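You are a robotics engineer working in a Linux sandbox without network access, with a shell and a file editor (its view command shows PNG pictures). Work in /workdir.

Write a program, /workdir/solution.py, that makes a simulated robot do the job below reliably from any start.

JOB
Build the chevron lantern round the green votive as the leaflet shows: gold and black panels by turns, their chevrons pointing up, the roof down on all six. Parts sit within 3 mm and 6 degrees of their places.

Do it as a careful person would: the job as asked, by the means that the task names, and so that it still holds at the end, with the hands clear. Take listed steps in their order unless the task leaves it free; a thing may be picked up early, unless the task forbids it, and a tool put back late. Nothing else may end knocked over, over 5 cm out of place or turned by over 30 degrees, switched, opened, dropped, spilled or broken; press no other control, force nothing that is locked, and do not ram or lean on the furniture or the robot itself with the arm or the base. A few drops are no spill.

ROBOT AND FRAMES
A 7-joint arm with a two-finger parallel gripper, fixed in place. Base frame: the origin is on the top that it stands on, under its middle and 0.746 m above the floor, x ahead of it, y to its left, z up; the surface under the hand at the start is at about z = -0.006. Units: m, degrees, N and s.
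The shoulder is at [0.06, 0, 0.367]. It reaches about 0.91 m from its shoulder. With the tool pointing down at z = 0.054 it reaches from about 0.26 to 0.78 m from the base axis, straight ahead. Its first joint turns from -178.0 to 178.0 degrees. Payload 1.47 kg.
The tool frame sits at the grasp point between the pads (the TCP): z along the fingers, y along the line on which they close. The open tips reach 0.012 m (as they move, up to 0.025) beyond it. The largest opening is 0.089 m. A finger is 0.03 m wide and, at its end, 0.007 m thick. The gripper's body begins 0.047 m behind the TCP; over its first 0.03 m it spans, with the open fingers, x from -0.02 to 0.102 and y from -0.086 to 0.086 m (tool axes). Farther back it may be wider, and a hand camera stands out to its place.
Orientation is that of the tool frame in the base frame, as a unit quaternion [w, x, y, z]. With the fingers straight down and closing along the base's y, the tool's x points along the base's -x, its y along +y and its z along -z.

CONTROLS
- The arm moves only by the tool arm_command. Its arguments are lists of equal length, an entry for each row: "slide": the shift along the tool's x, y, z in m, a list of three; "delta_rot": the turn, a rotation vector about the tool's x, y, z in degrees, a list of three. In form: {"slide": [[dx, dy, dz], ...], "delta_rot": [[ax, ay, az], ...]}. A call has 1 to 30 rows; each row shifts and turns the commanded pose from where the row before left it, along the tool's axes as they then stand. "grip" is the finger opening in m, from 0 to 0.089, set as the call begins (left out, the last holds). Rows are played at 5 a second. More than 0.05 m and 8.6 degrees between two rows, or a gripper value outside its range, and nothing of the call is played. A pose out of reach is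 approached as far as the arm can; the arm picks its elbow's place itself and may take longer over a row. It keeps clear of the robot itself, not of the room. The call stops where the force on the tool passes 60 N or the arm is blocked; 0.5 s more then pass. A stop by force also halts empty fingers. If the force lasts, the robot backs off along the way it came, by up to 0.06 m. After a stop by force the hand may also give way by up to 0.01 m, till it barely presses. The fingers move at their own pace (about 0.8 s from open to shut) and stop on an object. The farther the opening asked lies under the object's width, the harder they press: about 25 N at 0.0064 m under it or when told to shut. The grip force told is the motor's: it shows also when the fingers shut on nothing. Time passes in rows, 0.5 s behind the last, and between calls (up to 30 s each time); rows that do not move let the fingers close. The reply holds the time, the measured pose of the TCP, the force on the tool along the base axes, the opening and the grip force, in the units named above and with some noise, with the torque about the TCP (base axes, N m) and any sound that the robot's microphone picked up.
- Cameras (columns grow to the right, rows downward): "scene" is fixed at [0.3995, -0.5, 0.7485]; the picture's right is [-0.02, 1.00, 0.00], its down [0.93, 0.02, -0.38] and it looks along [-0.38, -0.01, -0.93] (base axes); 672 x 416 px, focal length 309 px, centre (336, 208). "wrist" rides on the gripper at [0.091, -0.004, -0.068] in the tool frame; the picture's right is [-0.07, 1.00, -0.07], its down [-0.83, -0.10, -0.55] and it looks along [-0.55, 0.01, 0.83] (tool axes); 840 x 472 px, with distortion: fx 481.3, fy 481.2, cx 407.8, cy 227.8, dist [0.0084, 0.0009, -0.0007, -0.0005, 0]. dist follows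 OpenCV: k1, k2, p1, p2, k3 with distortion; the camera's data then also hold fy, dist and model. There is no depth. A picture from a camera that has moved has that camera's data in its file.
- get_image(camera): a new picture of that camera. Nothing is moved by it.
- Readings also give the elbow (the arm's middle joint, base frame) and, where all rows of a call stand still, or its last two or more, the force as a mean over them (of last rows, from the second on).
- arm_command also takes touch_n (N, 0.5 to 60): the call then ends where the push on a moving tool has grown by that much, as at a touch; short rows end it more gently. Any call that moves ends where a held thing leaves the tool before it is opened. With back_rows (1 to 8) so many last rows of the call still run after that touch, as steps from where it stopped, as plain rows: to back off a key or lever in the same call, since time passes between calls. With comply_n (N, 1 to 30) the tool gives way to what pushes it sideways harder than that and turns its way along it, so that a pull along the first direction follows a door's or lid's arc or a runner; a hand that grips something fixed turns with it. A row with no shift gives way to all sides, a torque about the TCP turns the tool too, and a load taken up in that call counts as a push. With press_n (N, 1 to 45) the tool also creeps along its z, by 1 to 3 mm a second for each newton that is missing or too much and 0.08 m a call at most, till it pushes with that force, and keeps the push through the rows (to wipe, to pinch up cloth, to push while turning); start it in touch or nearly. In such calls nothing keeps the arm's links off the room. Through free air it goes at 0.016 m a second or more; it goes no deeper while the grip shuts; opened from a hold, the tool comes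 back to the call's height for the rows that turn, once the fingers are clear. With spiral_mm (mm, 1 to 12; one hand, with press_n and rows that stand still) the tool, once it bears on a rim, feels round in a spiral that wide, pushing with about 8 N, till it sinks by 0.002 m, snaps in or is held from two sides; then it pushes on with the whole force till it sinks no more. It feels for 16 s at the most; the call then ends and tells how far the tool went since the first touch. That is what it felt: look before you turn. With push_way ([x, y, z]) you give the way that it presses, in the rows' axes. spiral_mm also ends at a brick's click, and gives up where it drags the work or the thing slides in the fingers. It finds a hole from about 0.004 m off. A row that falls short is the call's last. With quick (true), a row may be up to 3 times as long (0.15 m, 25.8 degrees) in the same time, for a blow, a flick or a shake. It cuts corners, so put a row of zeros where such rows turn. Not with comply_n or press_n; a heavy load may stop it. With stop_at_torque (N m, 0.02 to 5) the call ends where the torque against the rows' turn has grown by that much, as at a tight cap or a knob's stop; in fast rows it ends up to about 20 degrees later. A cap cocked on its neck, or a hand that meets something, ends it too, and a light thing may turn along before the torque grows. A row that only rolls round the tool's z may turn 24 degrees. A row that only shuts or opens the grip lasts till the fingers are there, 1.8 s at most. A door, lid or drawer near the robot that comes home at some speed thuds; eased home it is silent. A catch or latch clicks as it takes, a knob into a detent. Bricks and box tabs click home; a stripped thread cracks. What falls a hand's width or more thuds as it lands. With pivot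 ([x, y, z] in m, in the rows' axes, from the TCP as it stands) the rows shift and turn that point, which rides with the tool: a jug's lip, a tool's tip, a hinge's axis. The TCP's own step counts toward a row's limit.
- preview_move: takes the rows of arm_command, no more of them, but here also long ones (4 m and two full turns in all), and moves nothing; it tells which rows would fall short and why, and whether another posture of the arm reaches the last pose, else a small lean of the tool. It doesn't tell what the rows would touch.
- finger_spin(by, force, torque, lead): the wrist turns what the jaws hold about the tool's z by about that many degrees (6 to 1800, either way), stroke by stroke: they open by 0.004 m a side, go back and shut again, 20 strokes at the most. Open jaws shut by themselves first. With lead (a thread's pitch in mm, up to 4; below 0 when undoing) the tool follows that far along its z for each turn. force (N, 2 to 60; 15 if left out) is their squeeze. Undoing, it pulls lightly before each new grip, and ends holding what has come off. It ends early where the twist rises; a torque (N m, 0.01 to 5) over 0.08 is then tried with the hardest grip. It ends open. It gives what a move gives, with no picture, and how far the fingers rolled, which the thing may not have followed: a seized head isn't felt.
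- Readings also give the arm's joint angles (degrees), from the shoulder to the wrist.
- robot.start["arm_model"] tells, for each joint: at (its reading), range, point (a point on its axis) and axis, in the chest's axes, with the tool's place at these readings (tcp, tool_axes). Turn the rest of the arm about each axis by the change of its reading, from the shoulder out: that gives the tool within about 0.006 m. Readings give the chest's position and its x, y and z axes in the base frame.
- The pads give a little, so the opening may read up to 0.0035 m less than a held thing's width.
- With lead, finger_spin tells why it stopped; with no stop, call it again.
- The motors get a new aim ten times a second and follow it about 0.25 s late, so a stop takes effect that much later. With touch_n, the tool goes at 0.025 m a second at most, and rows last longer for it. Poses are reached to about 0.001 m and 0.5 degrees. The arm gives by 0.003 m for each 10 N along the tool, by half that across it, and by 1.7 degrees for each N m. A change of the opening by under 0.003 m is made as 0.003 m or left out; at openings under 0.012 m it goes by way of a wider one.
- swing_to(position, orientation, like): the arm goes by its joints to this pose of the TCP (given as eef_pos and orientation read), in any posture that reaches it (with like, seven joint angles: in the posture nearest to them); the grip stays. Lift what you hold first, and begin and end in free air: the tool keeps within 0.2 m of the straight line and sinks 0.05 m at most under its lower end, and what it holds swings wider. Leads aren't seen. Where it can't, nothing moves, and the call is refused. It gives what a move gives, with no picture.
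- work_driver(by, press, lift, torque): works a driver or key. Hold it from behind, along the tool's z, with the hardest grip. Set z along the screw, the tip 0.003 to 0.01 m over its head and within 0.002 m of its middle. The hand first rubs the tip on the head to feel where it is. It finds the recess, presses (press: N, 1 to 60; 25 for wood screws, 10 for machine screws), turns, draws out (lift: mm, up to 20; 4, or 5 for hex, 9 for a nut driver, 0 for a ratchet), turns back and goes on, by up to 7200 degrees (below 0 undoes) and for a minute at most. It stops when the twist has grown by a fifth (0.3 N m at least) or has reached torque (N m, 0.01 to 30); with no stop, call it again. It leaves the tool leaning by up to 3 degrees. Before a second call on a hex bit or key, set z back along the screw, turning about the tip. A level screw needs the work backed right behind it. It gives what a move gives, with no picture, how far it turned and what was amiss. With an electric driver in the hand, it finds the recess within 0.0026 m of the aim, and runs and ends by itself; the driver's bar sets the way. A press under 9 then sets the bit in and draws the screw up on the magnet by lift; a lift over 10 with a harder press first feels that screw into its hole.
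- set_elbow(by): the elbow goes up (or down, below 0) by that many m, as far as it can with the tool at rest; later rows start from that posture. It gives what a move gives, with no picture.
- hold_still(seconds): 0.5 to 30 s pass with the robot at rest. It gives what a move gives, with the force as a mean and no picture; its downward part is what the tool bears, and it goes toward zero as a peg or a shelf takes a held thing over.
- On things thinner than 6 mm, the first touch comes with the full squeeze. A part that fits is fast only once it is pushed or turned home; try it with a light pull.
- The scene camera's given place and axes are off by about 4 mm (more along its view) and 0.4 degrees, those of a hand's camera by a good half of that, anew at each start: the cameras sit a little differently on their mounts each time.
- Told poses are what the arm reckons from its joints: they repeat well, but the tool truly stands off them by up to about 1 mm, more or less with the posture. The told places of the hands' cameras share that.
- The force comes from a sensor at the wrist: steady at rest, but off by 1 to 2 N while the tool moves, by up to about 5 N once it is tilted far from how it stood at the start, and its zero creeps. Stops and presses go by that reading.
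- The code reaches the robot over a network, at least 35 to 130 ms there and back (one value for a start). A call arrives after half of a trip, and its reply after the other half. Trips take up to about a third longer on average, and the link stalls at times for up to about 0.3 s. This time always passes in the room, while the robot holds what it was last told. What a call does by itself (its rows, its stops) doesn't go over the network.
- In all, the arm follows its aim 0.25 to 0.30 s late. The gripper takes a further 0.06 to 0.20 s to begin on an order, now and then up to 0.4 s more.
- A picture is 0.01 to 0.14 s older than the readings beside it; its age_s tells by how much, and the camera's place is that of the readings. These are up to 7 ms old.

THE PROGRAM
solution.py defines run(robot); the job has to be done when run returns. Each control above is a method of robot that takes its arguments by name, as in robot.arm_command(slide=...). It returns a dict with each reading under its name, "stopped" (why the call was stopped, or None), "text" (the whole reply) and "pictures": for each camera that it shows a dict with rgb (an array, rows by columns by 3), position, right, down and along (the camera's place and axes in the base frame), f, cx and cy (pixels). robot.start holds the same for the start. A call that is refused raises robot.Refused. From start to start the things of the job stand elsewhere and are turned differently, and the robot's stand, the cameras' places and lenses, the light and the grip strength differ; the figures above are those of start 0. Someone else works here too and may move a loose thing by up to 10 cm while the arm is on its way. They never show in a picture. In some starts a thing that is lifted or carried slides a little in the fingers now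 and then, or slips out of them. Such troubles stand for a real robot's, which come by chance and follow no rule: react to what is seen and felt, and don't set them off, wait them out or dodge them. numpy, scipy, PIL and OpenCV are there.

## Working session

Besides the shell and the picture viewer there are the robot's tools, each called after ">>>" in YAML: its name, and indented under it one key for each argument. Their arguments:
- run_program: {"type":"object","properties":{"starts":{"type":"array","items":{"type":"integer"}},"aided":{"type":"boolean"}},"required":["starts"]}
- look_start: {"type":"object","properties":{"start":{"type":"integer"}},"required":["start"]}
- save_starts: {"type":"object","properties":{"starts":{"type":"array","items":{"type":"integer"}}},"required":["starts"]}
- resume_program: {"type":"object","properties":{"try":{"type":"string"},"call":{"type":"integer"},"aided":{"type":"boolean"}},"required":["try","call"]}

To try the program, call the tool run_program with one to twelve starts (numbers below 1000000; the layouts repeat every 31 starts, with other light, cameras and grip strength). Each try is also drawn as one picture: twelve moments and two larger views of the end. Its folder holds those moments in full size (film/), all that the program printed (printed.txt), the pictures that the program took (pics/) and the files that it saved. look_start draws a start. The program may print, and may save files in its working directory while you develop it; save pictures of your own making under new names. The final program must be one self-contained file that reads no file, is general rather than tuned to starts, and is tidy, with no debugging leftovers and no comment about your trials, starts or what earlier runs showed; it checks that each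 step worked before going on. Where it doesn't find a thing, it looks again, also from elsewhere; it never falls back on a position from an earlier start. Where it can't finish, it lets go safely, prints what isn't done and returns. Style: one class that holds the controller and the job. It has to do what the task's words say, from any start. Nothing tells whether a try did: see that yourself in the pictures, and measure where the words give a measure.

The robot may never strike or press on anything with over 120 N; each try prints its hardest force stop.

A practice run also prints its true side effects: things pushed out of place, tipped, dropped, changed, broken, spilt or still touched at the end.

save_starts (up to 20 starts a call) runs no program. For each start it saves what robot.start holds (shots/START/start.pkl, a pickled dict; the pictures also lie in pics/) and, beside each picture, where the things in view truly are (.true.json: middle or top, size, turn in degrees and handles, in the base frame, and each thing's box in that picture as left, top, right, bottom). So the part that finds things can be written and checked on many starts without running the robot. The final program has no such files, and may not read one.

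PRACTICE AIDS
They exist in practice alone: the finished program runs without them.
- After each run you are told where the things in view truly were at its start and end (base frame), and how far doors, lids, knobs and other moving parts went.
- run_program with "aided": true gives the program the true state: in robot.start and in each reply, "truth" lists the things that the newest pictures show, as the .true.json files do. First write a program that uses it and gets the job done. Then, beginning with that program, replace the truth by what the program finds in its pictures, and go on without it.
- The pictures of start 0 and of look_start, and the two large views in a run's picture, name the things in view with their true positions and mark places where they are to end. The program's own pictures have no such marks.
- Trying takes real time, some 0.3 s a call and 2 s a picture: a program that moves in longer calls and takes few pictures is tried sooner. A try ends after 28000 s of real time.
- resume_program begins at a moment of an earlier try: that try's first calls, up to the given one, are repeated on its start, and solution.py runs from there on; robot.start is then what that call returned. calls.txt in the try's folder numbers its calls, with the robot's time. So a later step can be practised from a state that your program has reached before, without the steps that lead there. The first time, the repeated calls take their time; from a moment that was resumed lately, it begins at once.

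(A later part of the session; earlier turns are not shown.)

```bash
cd /workdir && cat mk.sh && wc -l src/*.py && cat src/a_geo.py src/b_model.py src/c_vis.py
```

```text
#!/bin/bash
cd /workdir
if [ "$1" = final ]; then cat src/[a-z]_*.py | grep -v '#DBG' > solution.py; else cat src/[a-z]_*.py dev/dbg.py $1 > solution.py; fi
python3 -c "import solution"
  112 src/a_geo.py
  134 src/b_model.py
  168 src/c_vis.py
  118 src/d_find.py
  106 src/e_seek.py
 1029 src/f_ctl.py
 1667 total
"""Builds the chevron lantern: votive, three gold panels, three black panels, roof.

Parts are proposed by colour and then located by fitting wire models to the edges in the
hand camera's pictures. Poses are 4 x 4 matrices in the base frame; lengths are in m.
"""
from contextlib import suppress
from functools import lru_cache, reduce
from itertools import product
from types import SimpleNamespace

import cv2
import numpy as np
from scipy.optimize import least_squares
from scipy.spatial import ConvexHull
from scipy.spatial.transform import Rotation

# Dimensions of the kit at size 1; its actual size is measured.
BASE_FOOT, BASE_TOP, BASE_H = 0.062, 0.058, 0.021
SLOT_AT, SLOT_LENGTH, SLOT_MOUTH, SLOT_FLOOR = 0.047, 0.0491, 0.0062, 0.006
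SEAT_R, SEAT_FLOOR = 0.0306, 0.009
PANEL_W, PANEL_T, PANEL_H = 0.048, 0.0028, 0.110
WINDOW_W, WINDOW_SILL, WINDOW_HEAD = 0.040, 0.021, 0.094
CHEVRON_APEX, CHEVRON_PITCH, CHEVRON_BAR, CHEVRON_SLOPE = 0.0374, 0.0138, 0.0049, 0.70
HOLDER_W, HOLDER_H, HOLDER_FLOOR = 0.1498, 0.0216, 0.006
HOLDER_SLOTS = list(product((-0.04, 0.04), (-0.055, 0.0, 0.055)))
VOTIVE_R, VOTIVE_BORE, VOTIVE_H = 0.0278, 0.0251, 0.0634
ROOF_RIM, ROOF_EAVE, ROOF_NECK, ROOF_H = 0.060, 0.014, 0.040, 0.062
CHIMNEY, FLUE, GROOVE_DEPTH = 0.018, 0.013, 0.011

UP = np.array([0.0, 0.0, 1.0])
FREELY = [0.003, 0.003, 0.003, 4, 4, 4, 0]  # the spread of a fit in all six directions


# ---------------------------------------------------------------- geometry

def unit(v):
    return v / (np.linalg.norm(v, axis=-1, keepdims=True) + 1e-12)


def wrap(angle, period=360.0):
    return (angle + period / 2) % period - period / 2


def heading(v):
    return np.degrees(np.arctan2(v[1], v[0]))


def shift(x=0.0, y=0.0, z=0.0):
    pose = np.eye(4)
    pose[:3, 3] = x, y, z
    return pose


def turn(x=0.0, y=0.0, z=0.0):
    """Pose of a rotation vector in degrees."""
    pose = np.eye(4)
    pose[:3, :3] = cv2.Rodrigues(np.radians([x, y, z]))[0]
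    return pose


def nudge(step):
    return shift(*step[:3]) @ turn(*step[3:6])


def about(point, rotation):
    return shift(*point) @ rotation @ shift(*-np.asarray(point))


def difference(a, b):
    """The step (shift, rotation vector) in a's axes that leads from pose a to pose b."""
    d = np.linalg.inv(a) @ b
    return np.r_[d[:3, 3], Rotation.from_matrix(d[:3, :3]).as_rotvec(degrees=True)]


def apply(pose, points):
    return np.asarray(points) @ pose[:3, :3].T + pose[:3, 3]


def tilt_of(pose):
    return np.degrees(np.arccos(np.clip(pose[2, 2], -1, 1)))


def righting(v):
    """The rotation vector that turns a direction straight up."""
    return unit(np.cross(v, UP)) * np.degrees(np.arccos(np.clip(v[2], -1, 1)))


def ring(radius, z, n=24):
    a = np.arange(n) * 2 * np.pi / n
    return np.c_[radius * np.cos(a), radius * np.sin(a), np.full(n, z)]


def hexagon(apothem, z):
    return ring(apothem / np.cos(np.pi / 6), z, 6)


def rectangle(length, width, z):
    return np.array([[-1, -1, 0], [1, -1, 0], [1, 1, 0], [-1, 1, 0]]) * [length / 2, width / 2, 0] + z * UP


def loop(points):
    return list(zip(points, np.roll(points, -1, axis=0)))


def prism(lower, upper):
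    return loop(lower) + loop(upper) + list(zip(lower, upper))


def slot_pose(i):
    return turn(z=60.0 * i) @ shift(y=SLOT_AT)


# ---------------------------------------------------------------- wire models

def wire_model(edge_groups, solids, period=360.0, enough=0.5, probes=(), contour=lambda eye: []):
    """The shape of a thing.

    edge_groups: (weight, edges); solids: convex point sets; period: the turn after which it looks
    the same; enough: the support that confirms it; probes: (colour, points); contour: the
    (weight, edge) pairs that depend on the eye's place.
    """
    edges = np.array([edge for _, group in edge_groups for edge in group])
    return SimpleNamespace(
        edges=edges, weights=np.array([weight for weight, group in edge_groups for _ in group]),
        dots=np.vstack([np.linspace(a, b, int(np.linalg.norm(b - a) / 0.005) + 2) for a, b in edges]),
        corners=np.vstack(solids), solids=[np.unique(ConvexHull(s).equations.round(7), axis=0) for s in solids],
        period=period, enough=enough, probes=probes, contour=contour)


def weighted_edges(model, eye):
    return map(np.array, zip(*zip(model.weights, model.edges), *model.contour(eye)))


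def base_model():
    foot, top = hexagon(BASE_FOOT, 0), hexagon(BASE_TOP, BASE_H)
    slots = [loop(apply(slot_pose(i), rectangle(SLOT_LENGTH, SLOT_MOUTH, BASE_H))) for i in range(6)]
    return wire_model(
        [(1.0, loop(top)), (1.0, [e for s in slots for e in s[1::2]]),
         (0.3, [e for s in slots for e in s[::2]]), (0.3, loop(ring(SEAT_R, BASE_H)))],
        [np.r_[foot, top]], 60.0, 0.7,
        [("metal", np.r_[ring(0.015, BASE_H, 6), ring(0.038, BASE_H, 14)]), ("table", ring(0.092, 0.005))])


def roof_model():
    rim, eave = hexagon(ROOF_RIM, 0), hexagon(ROOF_RIM, ROOF_EAVE)
    neck, top = hexagon(CHIMNEY, ROOF_NECK), hexagon(CHIMNEY, ROOF_H)
    return wire_model(
        [(1.0, loop(eave) + loop(top) + loop(hexagon(FLUE, ROOF_H))),
         (0.7, loop(neck) + list(zip(eave, neck))), (0.2, loop(rim) + list(zip(neck, top)))],
        [np.r_[rim, eave, neck], np.r_[neck, top]], 60.0, 0.66,
        [("metal", np.r_[ring(0.025, 0.038, 8), ring(0.045, 0.024, 14)]), ("table", ring(0.092, 0.01))])


def votive_model():
    def flanks(eye):
        half = np.degrees(np.arccos(min(1.0, VOTIVE_R / np.hypot(*eye[:2]))))
        return [(1.0, apply(turn(z=heading(eye) + a), [foot[0], top[0]])) for a in (half, -half)]

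    foot, top = ring(VOTIVE_R, 0, 36), ring(VOTIVE_R, VOTIVE_H, 36)
    return wire_model(
        [(1.0, loop(top)), (0.5, loop(ring(VOTIVE_BORE, VOTIVE_H, 36))), (0.5, loop(foot))],
        [np.r_[foot, top]], 0.0, 0.5,
        [("wax", ring(0.01, VOTIVE_H - 0.002, 6)), ("glass", np.r_[ring(0.022, 0.008, 10), ring(0.026, 0.03, 10)]),
         ("table", ring(0.07, 0.03))], flanks)


def holder_model():
    foot, top = rectangle(HOLDER_W, HOLDER_W, 0), rectangle(HOLDER_W, HOLDER_W, HOLDER_H)
    return wire_model(
        [(1.0, loop(top)), (0.3, loop(foot) + list(zip(foot, top)))], [np.r_[foot, top]], 90.0, 0.6,
        [("wood", np.r_[ring(0.025, HOLDER_H, 8), ring(0.05, HOLDER_H, 16), ring(0.066, HOLDER_H)]),
         ("table", ring(0.125, 0.005))])


def fretwork():
    """The edges of a panel's chevrons, window and outline in its middle plane, and the sides on which they are open."""
    half, rim = WINDOW_W / 2, PANEL_W / 2
    bars = [(CHEVRON_APEX + i * CHEVRON_PITCH + side * CHEVRON_BAR / 2, side) for i, side in product(range(5), (-1, 1))]
    lines = [((0, z), (half, z - CHEVRON_SLOPE * half), (CHEVRON_SLOPE * side, side)) for z, side in bars]
    lines += [((0, WINDOW_SILL), (half, WINDOW_SILL), (0, 1)), ((0.3 * half, WINDOW_HEAD), (half, WINDOW_HEAD), (0, -1)),
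              ((0, 0), (rim, 0), (0, -1)), ((0, PANEL_H), (rim, PANEL_H), (0, 1)), ((rim, 0), (rim, PANEL_H), (1, 0))]
    lines = np.array([[(mirror * x, 0, z) for x, z in line] for line, mirror in product(lines, (1, -1))])
    return lines[:, :2], unit(lines[:, 2])


def panel_model(fretted):
    def silhouette(eye):
        """An edge counts less where its cut face shows beside it."""
        slant = ((eye - edges[:, 0]) * sides).sum(axis=1) / (abs(eye[1]) + 1e-9)
        offsets = np.sign(slant * eye[1])[:, None, None] * [0, PANEL_T / 2, 0]
        return list(zip(np.interp(slant, (0, 0.3), (1.0, 0.15)), edges - offsets)) if fretted else []

    (edges, sides), foot, top = fretwork(), rectangle(PANEL_W, PANEL_T, 0), rectangle(PANEL_W, PANEL_T, PANEL_H)
    return wire_model([(0.0 if fretted else 1.0, prism(foot, top))], [np.r_[foot, top]], 180.0, 0.4, contour=silhouette)


@lru_cache
def finger_model(gap, margin=0.0):
    def section(width, thickness, z):
        return rectangle(width + 2 * margin, thickness + 2 * margin, z + margin) + [0, (gap + thickness) / 2, 0]

    pad = np.r_[section(0.030, 0.008, tip_reach(gap)), section(0.032, 0.013, tip_reach(gap) - 0.04)]
    link = np.r_[pad[4:], section(0.038, 0.041, -0.047)]
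    parts = [part * [1, side, 1] for part in (pad, link) for side in (1, -1)]
    return wire_model([(1.0, prism(part[:4], part[4:])) for part in parts], parts)


@lru_cache
def hand_model(gap):
    """The gripper's knuckles, its camera and the wrist, as boxes (x from, x to, width, z from, z to)."""
    boxes = [(-0.025, 0.025, max(0.115, gap + 0.085), -0.047, -0.13), (0, 0.102, 0.1, -0.047, -0.12),
             (0, 0.125, 0.1, -0.077, -0.12), (-0.048, 0.048, 0.096, -0.077, -0.28)]
    boxes = [np.vstack([rectangle(b - a, width, z) + [(a + b) / 2, 0, 0] for z in zs]) for a, b, width, *zs in boxes]
    return wire_model([(1.0, prism(box[:4], box[4:])) for box in boxes], boxes)


def tip_reach(gap):
    """How far the finger tips stand beyond the TCP; they swing on links."""
    return np.sqrt(0.055 ** 2 - (gap / 2 - 0.0093) ** 2) - 0.0302


def body(model, pose, size=1.0, name=None):
    return SimpleNamespace(model=model, pose=pose, size=size, name=name, support=0.0, seen=0.0)


def corners(thing):
    return apply(thing.pose, thing.model.corners * thing.size)


def middle(thing):
    return corners(thing).mean(axis=0)


def clearance(a, b):
    """About the distance between two bodies; below zero where they overlap."""
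    def outside(one, other):
        dots = apply(np.linalg.inv(one.pose) @ other.pose, other.model.dots * other.size)
        return min((planes[:, :3] @ dots.T + planes[:, 3:] * one.size).max(axis=0).min() for planes in one.model.solids)

    return min(outside(a, b), outside(b, a))


BASE, ROOF, VOTIVE, HOLDER = base_model(), roof_model(), votive_model(), holder_model()
PANEL, FRETTED = panel_model(False), panel_model(True)


# ---------------------------------------------------------------- vision

def make_view(picture, mount=np.eye(4)):
    """A picture with its camera; mount corrects the camera's told pose."""
    told = shift(*picture["position"])
    told[:3, :3] = Rotation.from_matrix(np.c_[picture["right"], picture["down"], picture["along"]]).as_matrix()
    return SimpleNamespace(
        rgb=cv2.GaussianBlur(np.asarray(picture["rgb"], np.float32), (0, 0), 0.6), told=told, pose=told @ mount,
        focal=np.array([picture["f"], picture.get("fy", picture["f"])]),
        centre=np.array([picture["cx"], picture["cy"]]) - 0.5, dist=picture.get("dist", np.zeros(5)), hiding=[])


def project(view, points, pose=None):
    pose = view.pose if pose is None else pose
    c = (points - pose[:3, 3]) @ pose[:3, :3]
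    depth = np.maximum(c[..., 2], 1e-4)
    x, y = c[..., 0] / depth, c[..., 1] / depth
    k1, k2, p1, p2, k3 = view.dist
    x, y = np.clip(x, -3, 3), np.clip(y, -3, 3)
    r = np.minimum(x * x + y * y, 2.0)
    gain = 1 + r * (k1 + r * (k2 + r * k3))
    return np.stack([x * gain + 2 * p1 * x * y + p2 * (r + 2 * x * x),
                     y * gain + 2 * p2 * x * y + p1 * (r + 2 * y * y)], -1) * view.focal + view.centre


def in_frame(view, pixels, margin=2):
    return np.all((pixels >= margin) & (pixels < np.array(view.rgb.shape[1::-1]) - 1 - margin), axis=-1)


def sample(image, pixels):
    """Bilinear values of an image at pixel positions of any array shape."""
    flat = pixels.reshape(-1, 2).astype(np.float32)
    grid = np.pad(flat, ((0, 1024 - len(flat) % 1024), (0, 0))).reshape(-1, 1024, 2)
    values = cv2.remap(image, grid, None, cv2.INTER_LINEAR, borderMode=cv2.BORDER_REPLICATE)
    return values.reshape(-1, *image.shape[2:])[:len(flat)].reshape(*pixels.shape[:-1], *image.shape[2:])


def sight(view, points, bodies):
    """The share of the way from the camera to each point that is free of the (body, margin) pairs."""
    free = np.ones(len(points))
    for thing, margin in bodies:
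        inverse = np.linalg.inv(thing.pose)
        ends, eye = apply(inverse, points) / thing.size, apply(inverse, view.pose[:3, 3]) / thing.size
        for planes in thing.model.solids:
            outside = planes[:, :3] @ eye + planes[:, 3] - margin
            rate = (ends - eye) @ planes[:, :3].T + 1e-12
            cross = -outside / rate
            enters = np.where(rate < 0, cross, 0).max(axis=1, initial=0)
            leaves = np.where(rate > 0, cross, 1).min(axis=1)
            free = np.where(enters < np.minimum(leaves, free), enters, free)
    return free


def unhidden(view, points, bodies):
    return sight(view, points, bodies) == 1


def edge_samples(view, thing, others=(), spacing=4.0):
    """Visible points on a body's edges: model points, directions, weights, and the share in view."""
    weights, edges = weighted_edges(thing.model, apply(np.linalg.inv(thing.pose), view.pose[:3, 3]) / thing.size)
    ends = project(view, apply(thing.pose, edges * thing.size))
    counts = np.clip(np.linalg.norm(ends[:, 1] - ends[:, 0], axis=1) / spacing, 1, 60).astype(int)
    index = np.repeat(np.arange(len(edges)), counts)
    along = np.concatenate([(np.arange(n) + 1) / (n + 1) for n in counts])
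    ways = edges[index, 1] - edges[index, 0]
    points = edges[index, 0] + along[:, None] * ways
    world = apply(thing.pose, points * thing.size)
    facing = unhidden(view, world, [(thing, -0.0001)]) | (index >= len(thing.model.edges))
    keep = facing & in_frame(view, project(view, world), 4)
    keep &= unhidden(view, world, [(o, 0.001) for o in [*others, *view.hiding]])
    return points[keep], unit(ways[keep]), weights[index][keep], keep.sum() / max(facing.sum(), 1)


def image_edges(view, pose, points, ways):
    """Pixel positions and unit normals of edge points given in the axes of a pose."""
    pixels = project(view, apply(pose, points))
    tangent = unit(project(view, apply(pose, points + 1e-4 * ways)) - pixels)
    return pixels, tangent[..., ::-1] * [1, -1]


def nearest_edges(view, pixels, normals, reach):
    """Offset along each normal to the likeliest picture edge within reach (px), and its weight."""
    steps = np.arange(-np.ceil(reach) - 1.5, np.ceil(reach) + 1.6, 0.5)
    line = pixels[:, None] + steps[:, None] * normals[:, None]
    tangent = (normals[:, ::-1] * [1, -1])[:, None]
    profile = np.mean([sample(view.rgb, line + t * tangent) for t in (-1.5, -0.5, 0.5, 1.5)], axis=0)
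    change, level = profile[:, 2:] - profile[:, :-2], profile[:, 1:-1] + 12
    tint = change - level * (change.sum(2) / level.sum(2))[..., None]
    strength = np.sqrt(change.mean(2) ** 2 + 6 * (tint ** 2).mean(2)) / np.sqrt(level.mean((1, 2)))[:, None]
    left, mid, right = strength[:, :-2], strength[:, 1:-1], strength[:, 2:]
    merit = np.sqrt(mid) * ((mid >= left) & (mid > right)) * np.exp(-(steps[2:-2] / reach) ** 2)
    rows, best = np.arange(len(pixels)), merit.argmax(axis=1)
    a, b, c = left[rows, best], mid[rows, best], right[rows, best]
    offset = steps[2:-2][best] + np.clip(0.25 * (c - a) / (2 * b - a - c + 1e-6), -0.25, 0.25)
    return offset, np.clip((b - 0.2) / 0.4, 0, 1) * (merit[rows, best] > 0)


def fit(views, thing, spread, others=(), reaches=(6, 4, 2.5, 2), mount_spread=np.zeros(6)):
    """Fits a body to picture edges.

    spread holds the prior deviations of its shift, turn (in its own axes) and size; zero fixes
    a value. With mount_spread the camera's pose on the hand is fitted too. The returned body
    carries support (share of its visible edges that were found), seen and mount.
    """
    scale = np.r_[spread, mount_spread]
    free = np.flatnonzero(scale)

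    def unpack(x):
        full = np.zeros(13)
        full[free] = x * scale[free]
        return body(thing.model, thing.pose @ nudge(full), thing.size + full[6]), nudge(full[7:])

    def misses(x):
        now, mount = unpack(x)
        return np.concatenate([
            ((project(v, apply(now.pose, p * now.size), v.pose @ mount) - target) * n).sum(1)
            for v, p, n, target in matches])

    x = np.zeros(len(free))
    for reach in reaches:
        now, mount = unpack(x)
        matches, weights, found, seen = [], [], [], []
        for view in views:
            moved = SimpleNamespace(**{**vars(view), "pose": view.pose @ mount})
            points, ways, weight, share = edge_samples(moved, now, others)
            pixels, normals = image_edges(moved, now.pose, points * now.size, ways)
            offset, clarity = nearest_edges(view, pixels, normals, reach)
            matches.append((view, points, normals, pixels + offset[:, None] * normals))
            weights.extend(weight)
            found.extend(clarity)
            seen.append(share)
        weights, found = np.array(weights), np.array(found)
        miss = misses(x)
        for _ in range(3 if len(free) else 0):
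            slope = np.array([misses(x + 1e-3 * e) - miss for e in np.eye(len(x))]) / 1e-3
            trust = weights * found / (1 + (miss / (0.3 * reach)) ** 2) ** 2
            x = x - np.linalg.solve(slope * trust @ slope.T + np.eye(len(x)), slope @ (trust * miss) + x)
            miss = misses(x)
    now, mount = unpack(x)
    now.mount, now.seen = mount, np.mean(seen)
    tolerance = max(1.0, 0.0005 * views[0].focal[0] / np.linalg.norm(middle(now) - views[0].pose[:3, 3]))
    now.support = (weights * found * (np.abs(miss) < tolerance)).sum() / max(weights.sum(), 5.0)
    now.rms = np.sqrt(np.average(np.minimum(miss**2,1),weights=weights*found+1e-9)) if len(miss) else 0  #DBG
    return now


def best_fit(views, thing, poses, spread, others=(), reaches=(6, 4, 2.5, 2)):
    """The best of the fits that begin at the given poses."""
    fits = (fit(views, body(thing.model, pose, thing.size), spread, others, reaches) for pose in poses)
    return max(fits, key=lambda fitted: fitted.support)


def reconcile(views, sightings):
    """The one body, with the camera's mount, that explains what each view saw by itself."""
    first = sightings[0]

    def unpack(x):
        return body(first.model, first.pose @ shift(*x[:3]), first.size + x[3]), shift(*x[4:])

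    def misses(x):
        thing, mount = unpack(x)
        outline = (corners(thing) - thing.pose[:3, 3]) / thing.size
        return np.ravel([project(view, corners(thing), view.pose @ mount) - project(view, s.pose[:3, 3] + outline * s.size)
                         for view, s in zip(views, sightings)]).tolist() + list(x[4:] / 0.003)

    return unpack(least_squares(misses, np.zeros(7), x_scale=0.01).x)
```

```bash
cd /workdir && cat src/d_find.py src/e_seek.py
```

```text
def tones(rgb):
    """Log ratios green/red and green/blue, and log brightness."""
    c = np.log(rgb + 4)
    return np.stack([c[..., 1] - c[..., 0], c[..., 1] - c[..., 2], c[..., 1]], -1)


# Ranges of the tones, relative to the green table's, and the share of probes that should lie in them.
COLOURS = {
    "table": ((-0.06, -0.08, -1.0), (0.06, 0.08, 0.7), 1.0),
    "metal": ((-0.28, -0.25, -1.5), (-0.06, 0.05, 2.0), 1.0),
    "wood": ((-0.65, -0.03, -1.6), (-0.23, 1.2, 1.0), 0.7),
    "wax": ((-0.28, -0.25, 0.05), (0.15, 0.12, 2.0), 0.8),
    "glass": ((0.13, -0.25, -2.0), (3.0, 0.45, 0.8), 0.35),
}


def colour_match(view, model, places, size):
    """How well the colours round each place on the table suit the model, from 0 to 1."""
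    image = tones(view.rgb)
    seen = {}
    for name, points in model.probes:
        pixels = project(view, places[:, None] + points * size)
        seen[name] = sample(image, pixels), in_frame(view, pixels, 0)
    around = seen["table"][0]
    greener = np.argsort(around[..., 0], axis=1)[:, 12:20, None]
    table = np.median(np.take_along_axis(around, greener, axis=1), axis=1, keepdims=True)
    score = np.clip((table[:, 0, :2].sum(1) - np.percentile(image[..., :2].sum(2), 90) + 0.17) / 0.06, 0, 1)
    for name, (values, framed) in seen.items():
        low, high, share = COLOURS[name]
        inside = np.clip(0.5 + np.minimum(values - table - low, high - (values - table)) / 0.04, 0, 1).prod(2)
        score *= np.minimum(np.where(framed, inside, 0.4 * share).mean(1) / share, 1)
    return score


def propose(view, model, table_z, size, count):
    """The places within the arm's reach whose colours suit the model best, with their scores."""
    step = 0.006 if model is VOTIVE else 0.01
    axis = np.arange(-1.02, 1.02, step)
    places = np.stack([*np.meshgrid(axis, axis), np.full((len(axis),) * 2, table_z)], -1).reshape(-1, 3)
    radius = np.hypot(places[:, 0], places[:, 1])
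    places = places[(radius > 0.17) & (radius < 1.02) & in_frame(view, project(view, places + 0.03 * UP))]
    if not len(places):
        return []
    scores = np.concatenate([colour_match(view, model, places[i:i + 8000], size) for i in range(0, len(places), 8000)])
    best = []
    while len(best) < count and scores.max() > 0.15:
        distance = np.linalg.norm(places - places[scores.argmax()], axis=1)
        plateau = (distance < 0.035) & (scores > 0.9 * scores.max())
        best.append((places[plateau].mean(axis=0), scores.max()))
        scores[distance < 0.06] = 0
    return best


def edge_field(view):
    """Per pixel, the edge direction as a doubled angle, its length saturating with contrast."""
    image = np.sqrt(view.rgb + 4)
    image = 2.5 * image - 1.5 * image.mean(axis=2, keepdims=True)
    gx, gy = (cv2.Sobel(image, cv2.CV_32F, i, 1 - i, scale=1 / 8) for i in (1, 0))
    field = np.stack([(gx * gx - gy * gy).mean(2), 2 * (gx * gy).mean(2)], -1)
    return cv2.GaussianBlur(field / (np.linalg.norm(field, axis=2, keepdims=True) + 0.03), (0, 0), 0.7)


def align(view, model, place, sizes, others=(), span=0.024):
    """The position, yaw and size near a place at which the model's edges best match the picture's."""
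    field = edge_field(view)
    step = np.clip(1.5 * np.linalg.norm(place - view.pose[:3, 3]) / view.focal[0], 0.0012, 0.004)
    axis = np.arange(-span, span + 1e-6, step)
    offsets = np.stack(np.meshgrid(axis, axis), -1).reshape(-1, 2)
    best, best_score = body(model, shift(*place), sizes[0]), -np.inf
    for size, yaw in product(sizes, np.arange(0, model.period or 1, 4.0)):
        trial = body(model, shift(*place) @ turn(z=yaw), size)
        points, ways, weights, _ = edge_samples(view, trial, others, spacing=0.012 / step)
        if len(points) < 10:
            continue
        pixels, normals = image_edges(view, trial.pose, points * size, ways)
        world = apply(trial.pose, points * size)
        slopes = np.stack([project(view, world + 1e-3 * e) - pixels for e in np.eye(3)[:2]]) / 1e-3
        wanted = np.c_[normals[:, 0] ** 2 - normals[:, 1] ** 2, 2 * normals.prod(1)] * weights[:, None]
        scores = np.einsum("opc,pc->o", sample(field, pixels + np.tensordot(offsets, slopes, 1)), wanted) / weights.sum()
        if scores.max() > best_score:
            best, best_score = body(model, shift(*offsets[scores.argmax()]) @ trial.pose, size), scores.max()
    return best


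def detect(view, model, table_z, size=None, others=(), count=3):
    """Candidates for a part that stands on the table, the best first."""
    sizes = [size] if size else [0.93, 0.98, 1.03, 1.08]
    found = []
    for place, colour in propose(view, model, table_z, np.mean(sizes), count):
        spread = [0.005, 0.005, 0.001, 0, 0, 4 if model.period else 0, 0.003 if size else 0.03]
        thing = fit([view], align(view, model, place, sizes, others), spread, others, (4, 3, 2))
        thing.score = colour * thing.support * min(1.0, 1.5 * thing.seen)
        found.append(thing)
    return sorted(found, key=lambda t: -t.score)


def surface_tones(view, thing, points, others=()):
    """The tones of those points on a body that a view shows."""
    points = apply(thing.pose, np.array(points) * thing.size)
    pixels, hiding = project(view, points), [(thing, -0.0001), *((o, 0.001) for o in [*others, *view.hiding])]
    return tones(sample(view.rgb, pixels))[in_frame(view, pixels) & unhidden(view, points, hiding)]


def yellowness(view, panel, others):
    """How much yellower than neutral the plain band along a panel's top looks (log red/blue)."""
    band = [(x, y, PANEL_H - z) for x in np.linspace(-0.021, 0.021, 12)
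            for y, z in [(0, 0), *product((-PANEL_T / 2, PANEL_T / 2), (0.003, 0.006, 0.009))]]
    values = surface_tones(view, panel, band, others)
    return float(np.median(values[:, 1] - values[:, 0])) if len(values) else 0.0


def greenness(views, votive, others):
    """How green the votive's mouth looks (log green/red); unseen, it counts as between wax and glass."""
    mouth = np.r_[ring(0.008, VOTIVE_H, 8), ring(0.017, VOTIVE_H, 16)]
    values = [surface_tones(view, votive, mouth, others)[:, 0] for view in views]
    return min((np.percentile(v, 25) for v in values if len(v) > 12), default=0.3)


def pattern(model, random):
    """Points on a model's telling edges, with the edges' directions; the first eight serve for a rough test."""
    if model is FRETTED:
        edges = fretwork()[0]
        edges = np.r_[edges[0:20:5], edges[1:20:5], edges, edges, edges[-6:], edges[-2:], edges[-2:], edges[-2:]]
    else:
        weights, edges = weighted_edges(model, np.array([0, 0.3, 0]))
        shares = weights * np.linalg.norm(edges[:, 1] - edges[:, 0], axis=1) * ((edges[:, 0, 1] > 0) | (model is ROOF))
        edges = random.choice(edges, 80, p=shares / shares.sum())
    ways = edges[:, 1] - edges[:, 0]
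    return edges[:, 0] + random.uniform(0.15, 0.85, (len(edges), 1)) * ways, unit(ways)


def pattern_scores(layers, model, centres, axes, points, ways):
    """How well edge points match the views' edge fields, for many poses at once.

    Each layer is a view with an image of its edge field and of the depth up to which it sees.
    """
    total, points, ways = 0.0, np.float32(points), np.float32(ways)
    for view, image in layers:
        seen_axes = (view.pose[:3, :3].T @ axes).astype(np.float32)
        origin = ((centres - view.pose[:3, 3]) @ view.pose[:3, :3]).astype(np.float32)
        if model is VOTIVE:  # it is round, so its y axis may face each camera
            seen_axes[:, :, 0] = unit(np.cross(seen_axes[:, :, 2], origin))
            seen_axes[:, :, 1] = np.cross(seen_axes[:, :, 2], seen_axes[:, :, 0])
        x, y, z = np.moveaxis(seen_axes @ points.T + origin[:, :, None], 1, 0)
        dx, dy, dz = np.moveaxis(seen_axes @ ways.T, 1, 0)
        u, v = dx * z - x * dz, dy * z - y * dz
        values = sample(image, np.stack([x / z, y / z], -1) * view.focal + view.centre)
        match = (values[..., 0] * (v * v - u * u) - values[..., 1] * 2 * u * v) / (u * u + v * v + 1e-9)
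        facing = np.abs((seen_axes[:, :, 1] * unit(origin)).sum(1))
        total += (match * (z < values[..., 2])).mean(1) * (np.minimum(2 * facing, 1) if model is FRETTED else 1)
    return total


def seek(views, model, place, size, others):
    """Likely poses of a thing that lies in any way near a place on the table.

    Many random poses are scored; the better ones climb through ever sharper edge fields.
    """
    random, count, centre = np.random.default_rng(0), 600000, model.corners.mean(axis=0)
    points, ways = pattern(model, random)
    points = (points - centre) * size
    images = []
    for view in views:
        rows, columns = np.indices(view.rgb.shape[:2]).reshape(2, -1)
        rays = apply(view.pose, np.c_[(np.c_[columns, rows] - view.centre) / view.focal, np.ones(len(rows))])
        depth = sight(view, rays, [(o, 0.005 if o.model is PANEL else -0.002) for o in [*others, *view.hiding]])
        images.append((edge_field(view), np.pad(np.float32(depth).reshape(view.rgb.shape[:2])[1:-1, 1:-1], 1)))

    def blurred(blur):
        return [(v, np.dstack([cv2.GaussianBlur(f, (0, 0), blur), d])) for v, (f, d) in zip(views, images)]

    slants = random.normal(0, 1, (count, 2)) * random.choice([8, 60], (count, 2)) + [0 if model is ROOF else 90, 0]
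    axes = Rotation.from_euler("ZXZ", np.c_[random.uniform(0, 360, count), slants], degrees=True).as_matrix()
    perch = PANEL_H if model is ROOF else SEAT_FLOOR + VOTIVE_H
    rests = random.choice([0, 0, 0, 0.01, HOLDER_H, HOLDER_H, HOLDER_H, perch], count)
    heights = (rests - reduce(np.minimum, (axes[:, 2] @ corner for corner in model.corners - centre))) * size
    centres = place + np.c_[random.normal(0, 1, (count, 2)) * random.choice([0.04, 0.12], (count, 1)), heights]
    layers = blurred(5)
    scores = np.concatenate([pattern_scores(layers, model, c, a, points[:8], ways[:8])
                             for c, a in zip(np.split(centres, 30), np.split(axes, 30))])
    for keep, blur, rounds in ((30000, 4, 0), (1500, 3, 25), (400, 1.5, 60), (100, 0.7, 100)):
        best, layers = np.argsort(-scores)[:keep], blurred(blur)
        centres, axes = centres[best], axes[best]
        scores = pattern_scores(layers, model, centres, axes, points, ways)
        for _ in range(rounds):
            stride = blur * random.uniform(0.2, 1.2, (keep, 1))
            hop = axes[:, :, 2] * CHEVRON_PITCH * size * np.round(random.normal(0, 0.6, (keep, 1))) / 2
            moved = centres + hop + 0.001 * stride * random.normal(size=(keep, 3))
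            turned = axes @ Rotation.from_rotvec([0.03, 0.02, 0.05] * stride * random.normal(size=(keep, 3))).as_matrix()
            trial = pattern_scores(layers, model, moved, turned, points, ways)
            better = trial > scores
            centres[better], axes[better], scores[better] = moved[better], turned[better], trial[better]
    found = []
    while len(found) < 4 and scores.max() > 0:
        pose = shift(*centres[scores.argmax()])
        pose[:3, :3] = axes[scores.argmax()]
        found.append(fit(views, body(model, pose @ shift(*-centre * size), size), FREELY, others, (4, 3, 2)).pose)
        scores[np.linalg.norm(centres - pose[:3, 3], axis=1) < 0.004] = 0
    return found


def evidence(panel):
    return panel.support * min(1.0, 2.5 * panel.seen)


def cells(points):
    """The indices of places in a map that goes by the cm from -1.2 to 1.2 m."""
    return tuple(np.clip(np.round(points[..., :2] * 100).astype(np.int32) + 120, 0, 240).T)


def known_ground(views, table_z, things):
    """A map of the distance from where the table is neither seen bare nor bears one of the things."""
    places = np.dstack([*np.mgrid[-120:121, -120:121] / 100, np.full((241, 241), table_z)])
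    known = np.zeros((241, 241), np.uint8)
    for thing in things:
        cv2.fillConvexPoly(known, cv2.convexHull(np.column_stack(cells(corners(thing))[::-1])), 1)
    known = cv2.dilate(known, np.ones((5, 5)))
    for view in views:
        image, pixels = tones(cv2.blur(view.rgb, (3, 3)))[..., :2], project(view, places)
        table = np.median(image[image.sum(2) > np.percentile(image.sum(2), 80)], axis=0)
        known |= in_frame(view, pixels) & np.all(np.abs(sample(image, pixels) - table) < 0.075, axis=2)
    return known * cv2.distanceTransform(known | cv2.medianBlur(known, 3), cv2.DIST_L2, 5) / 100
```

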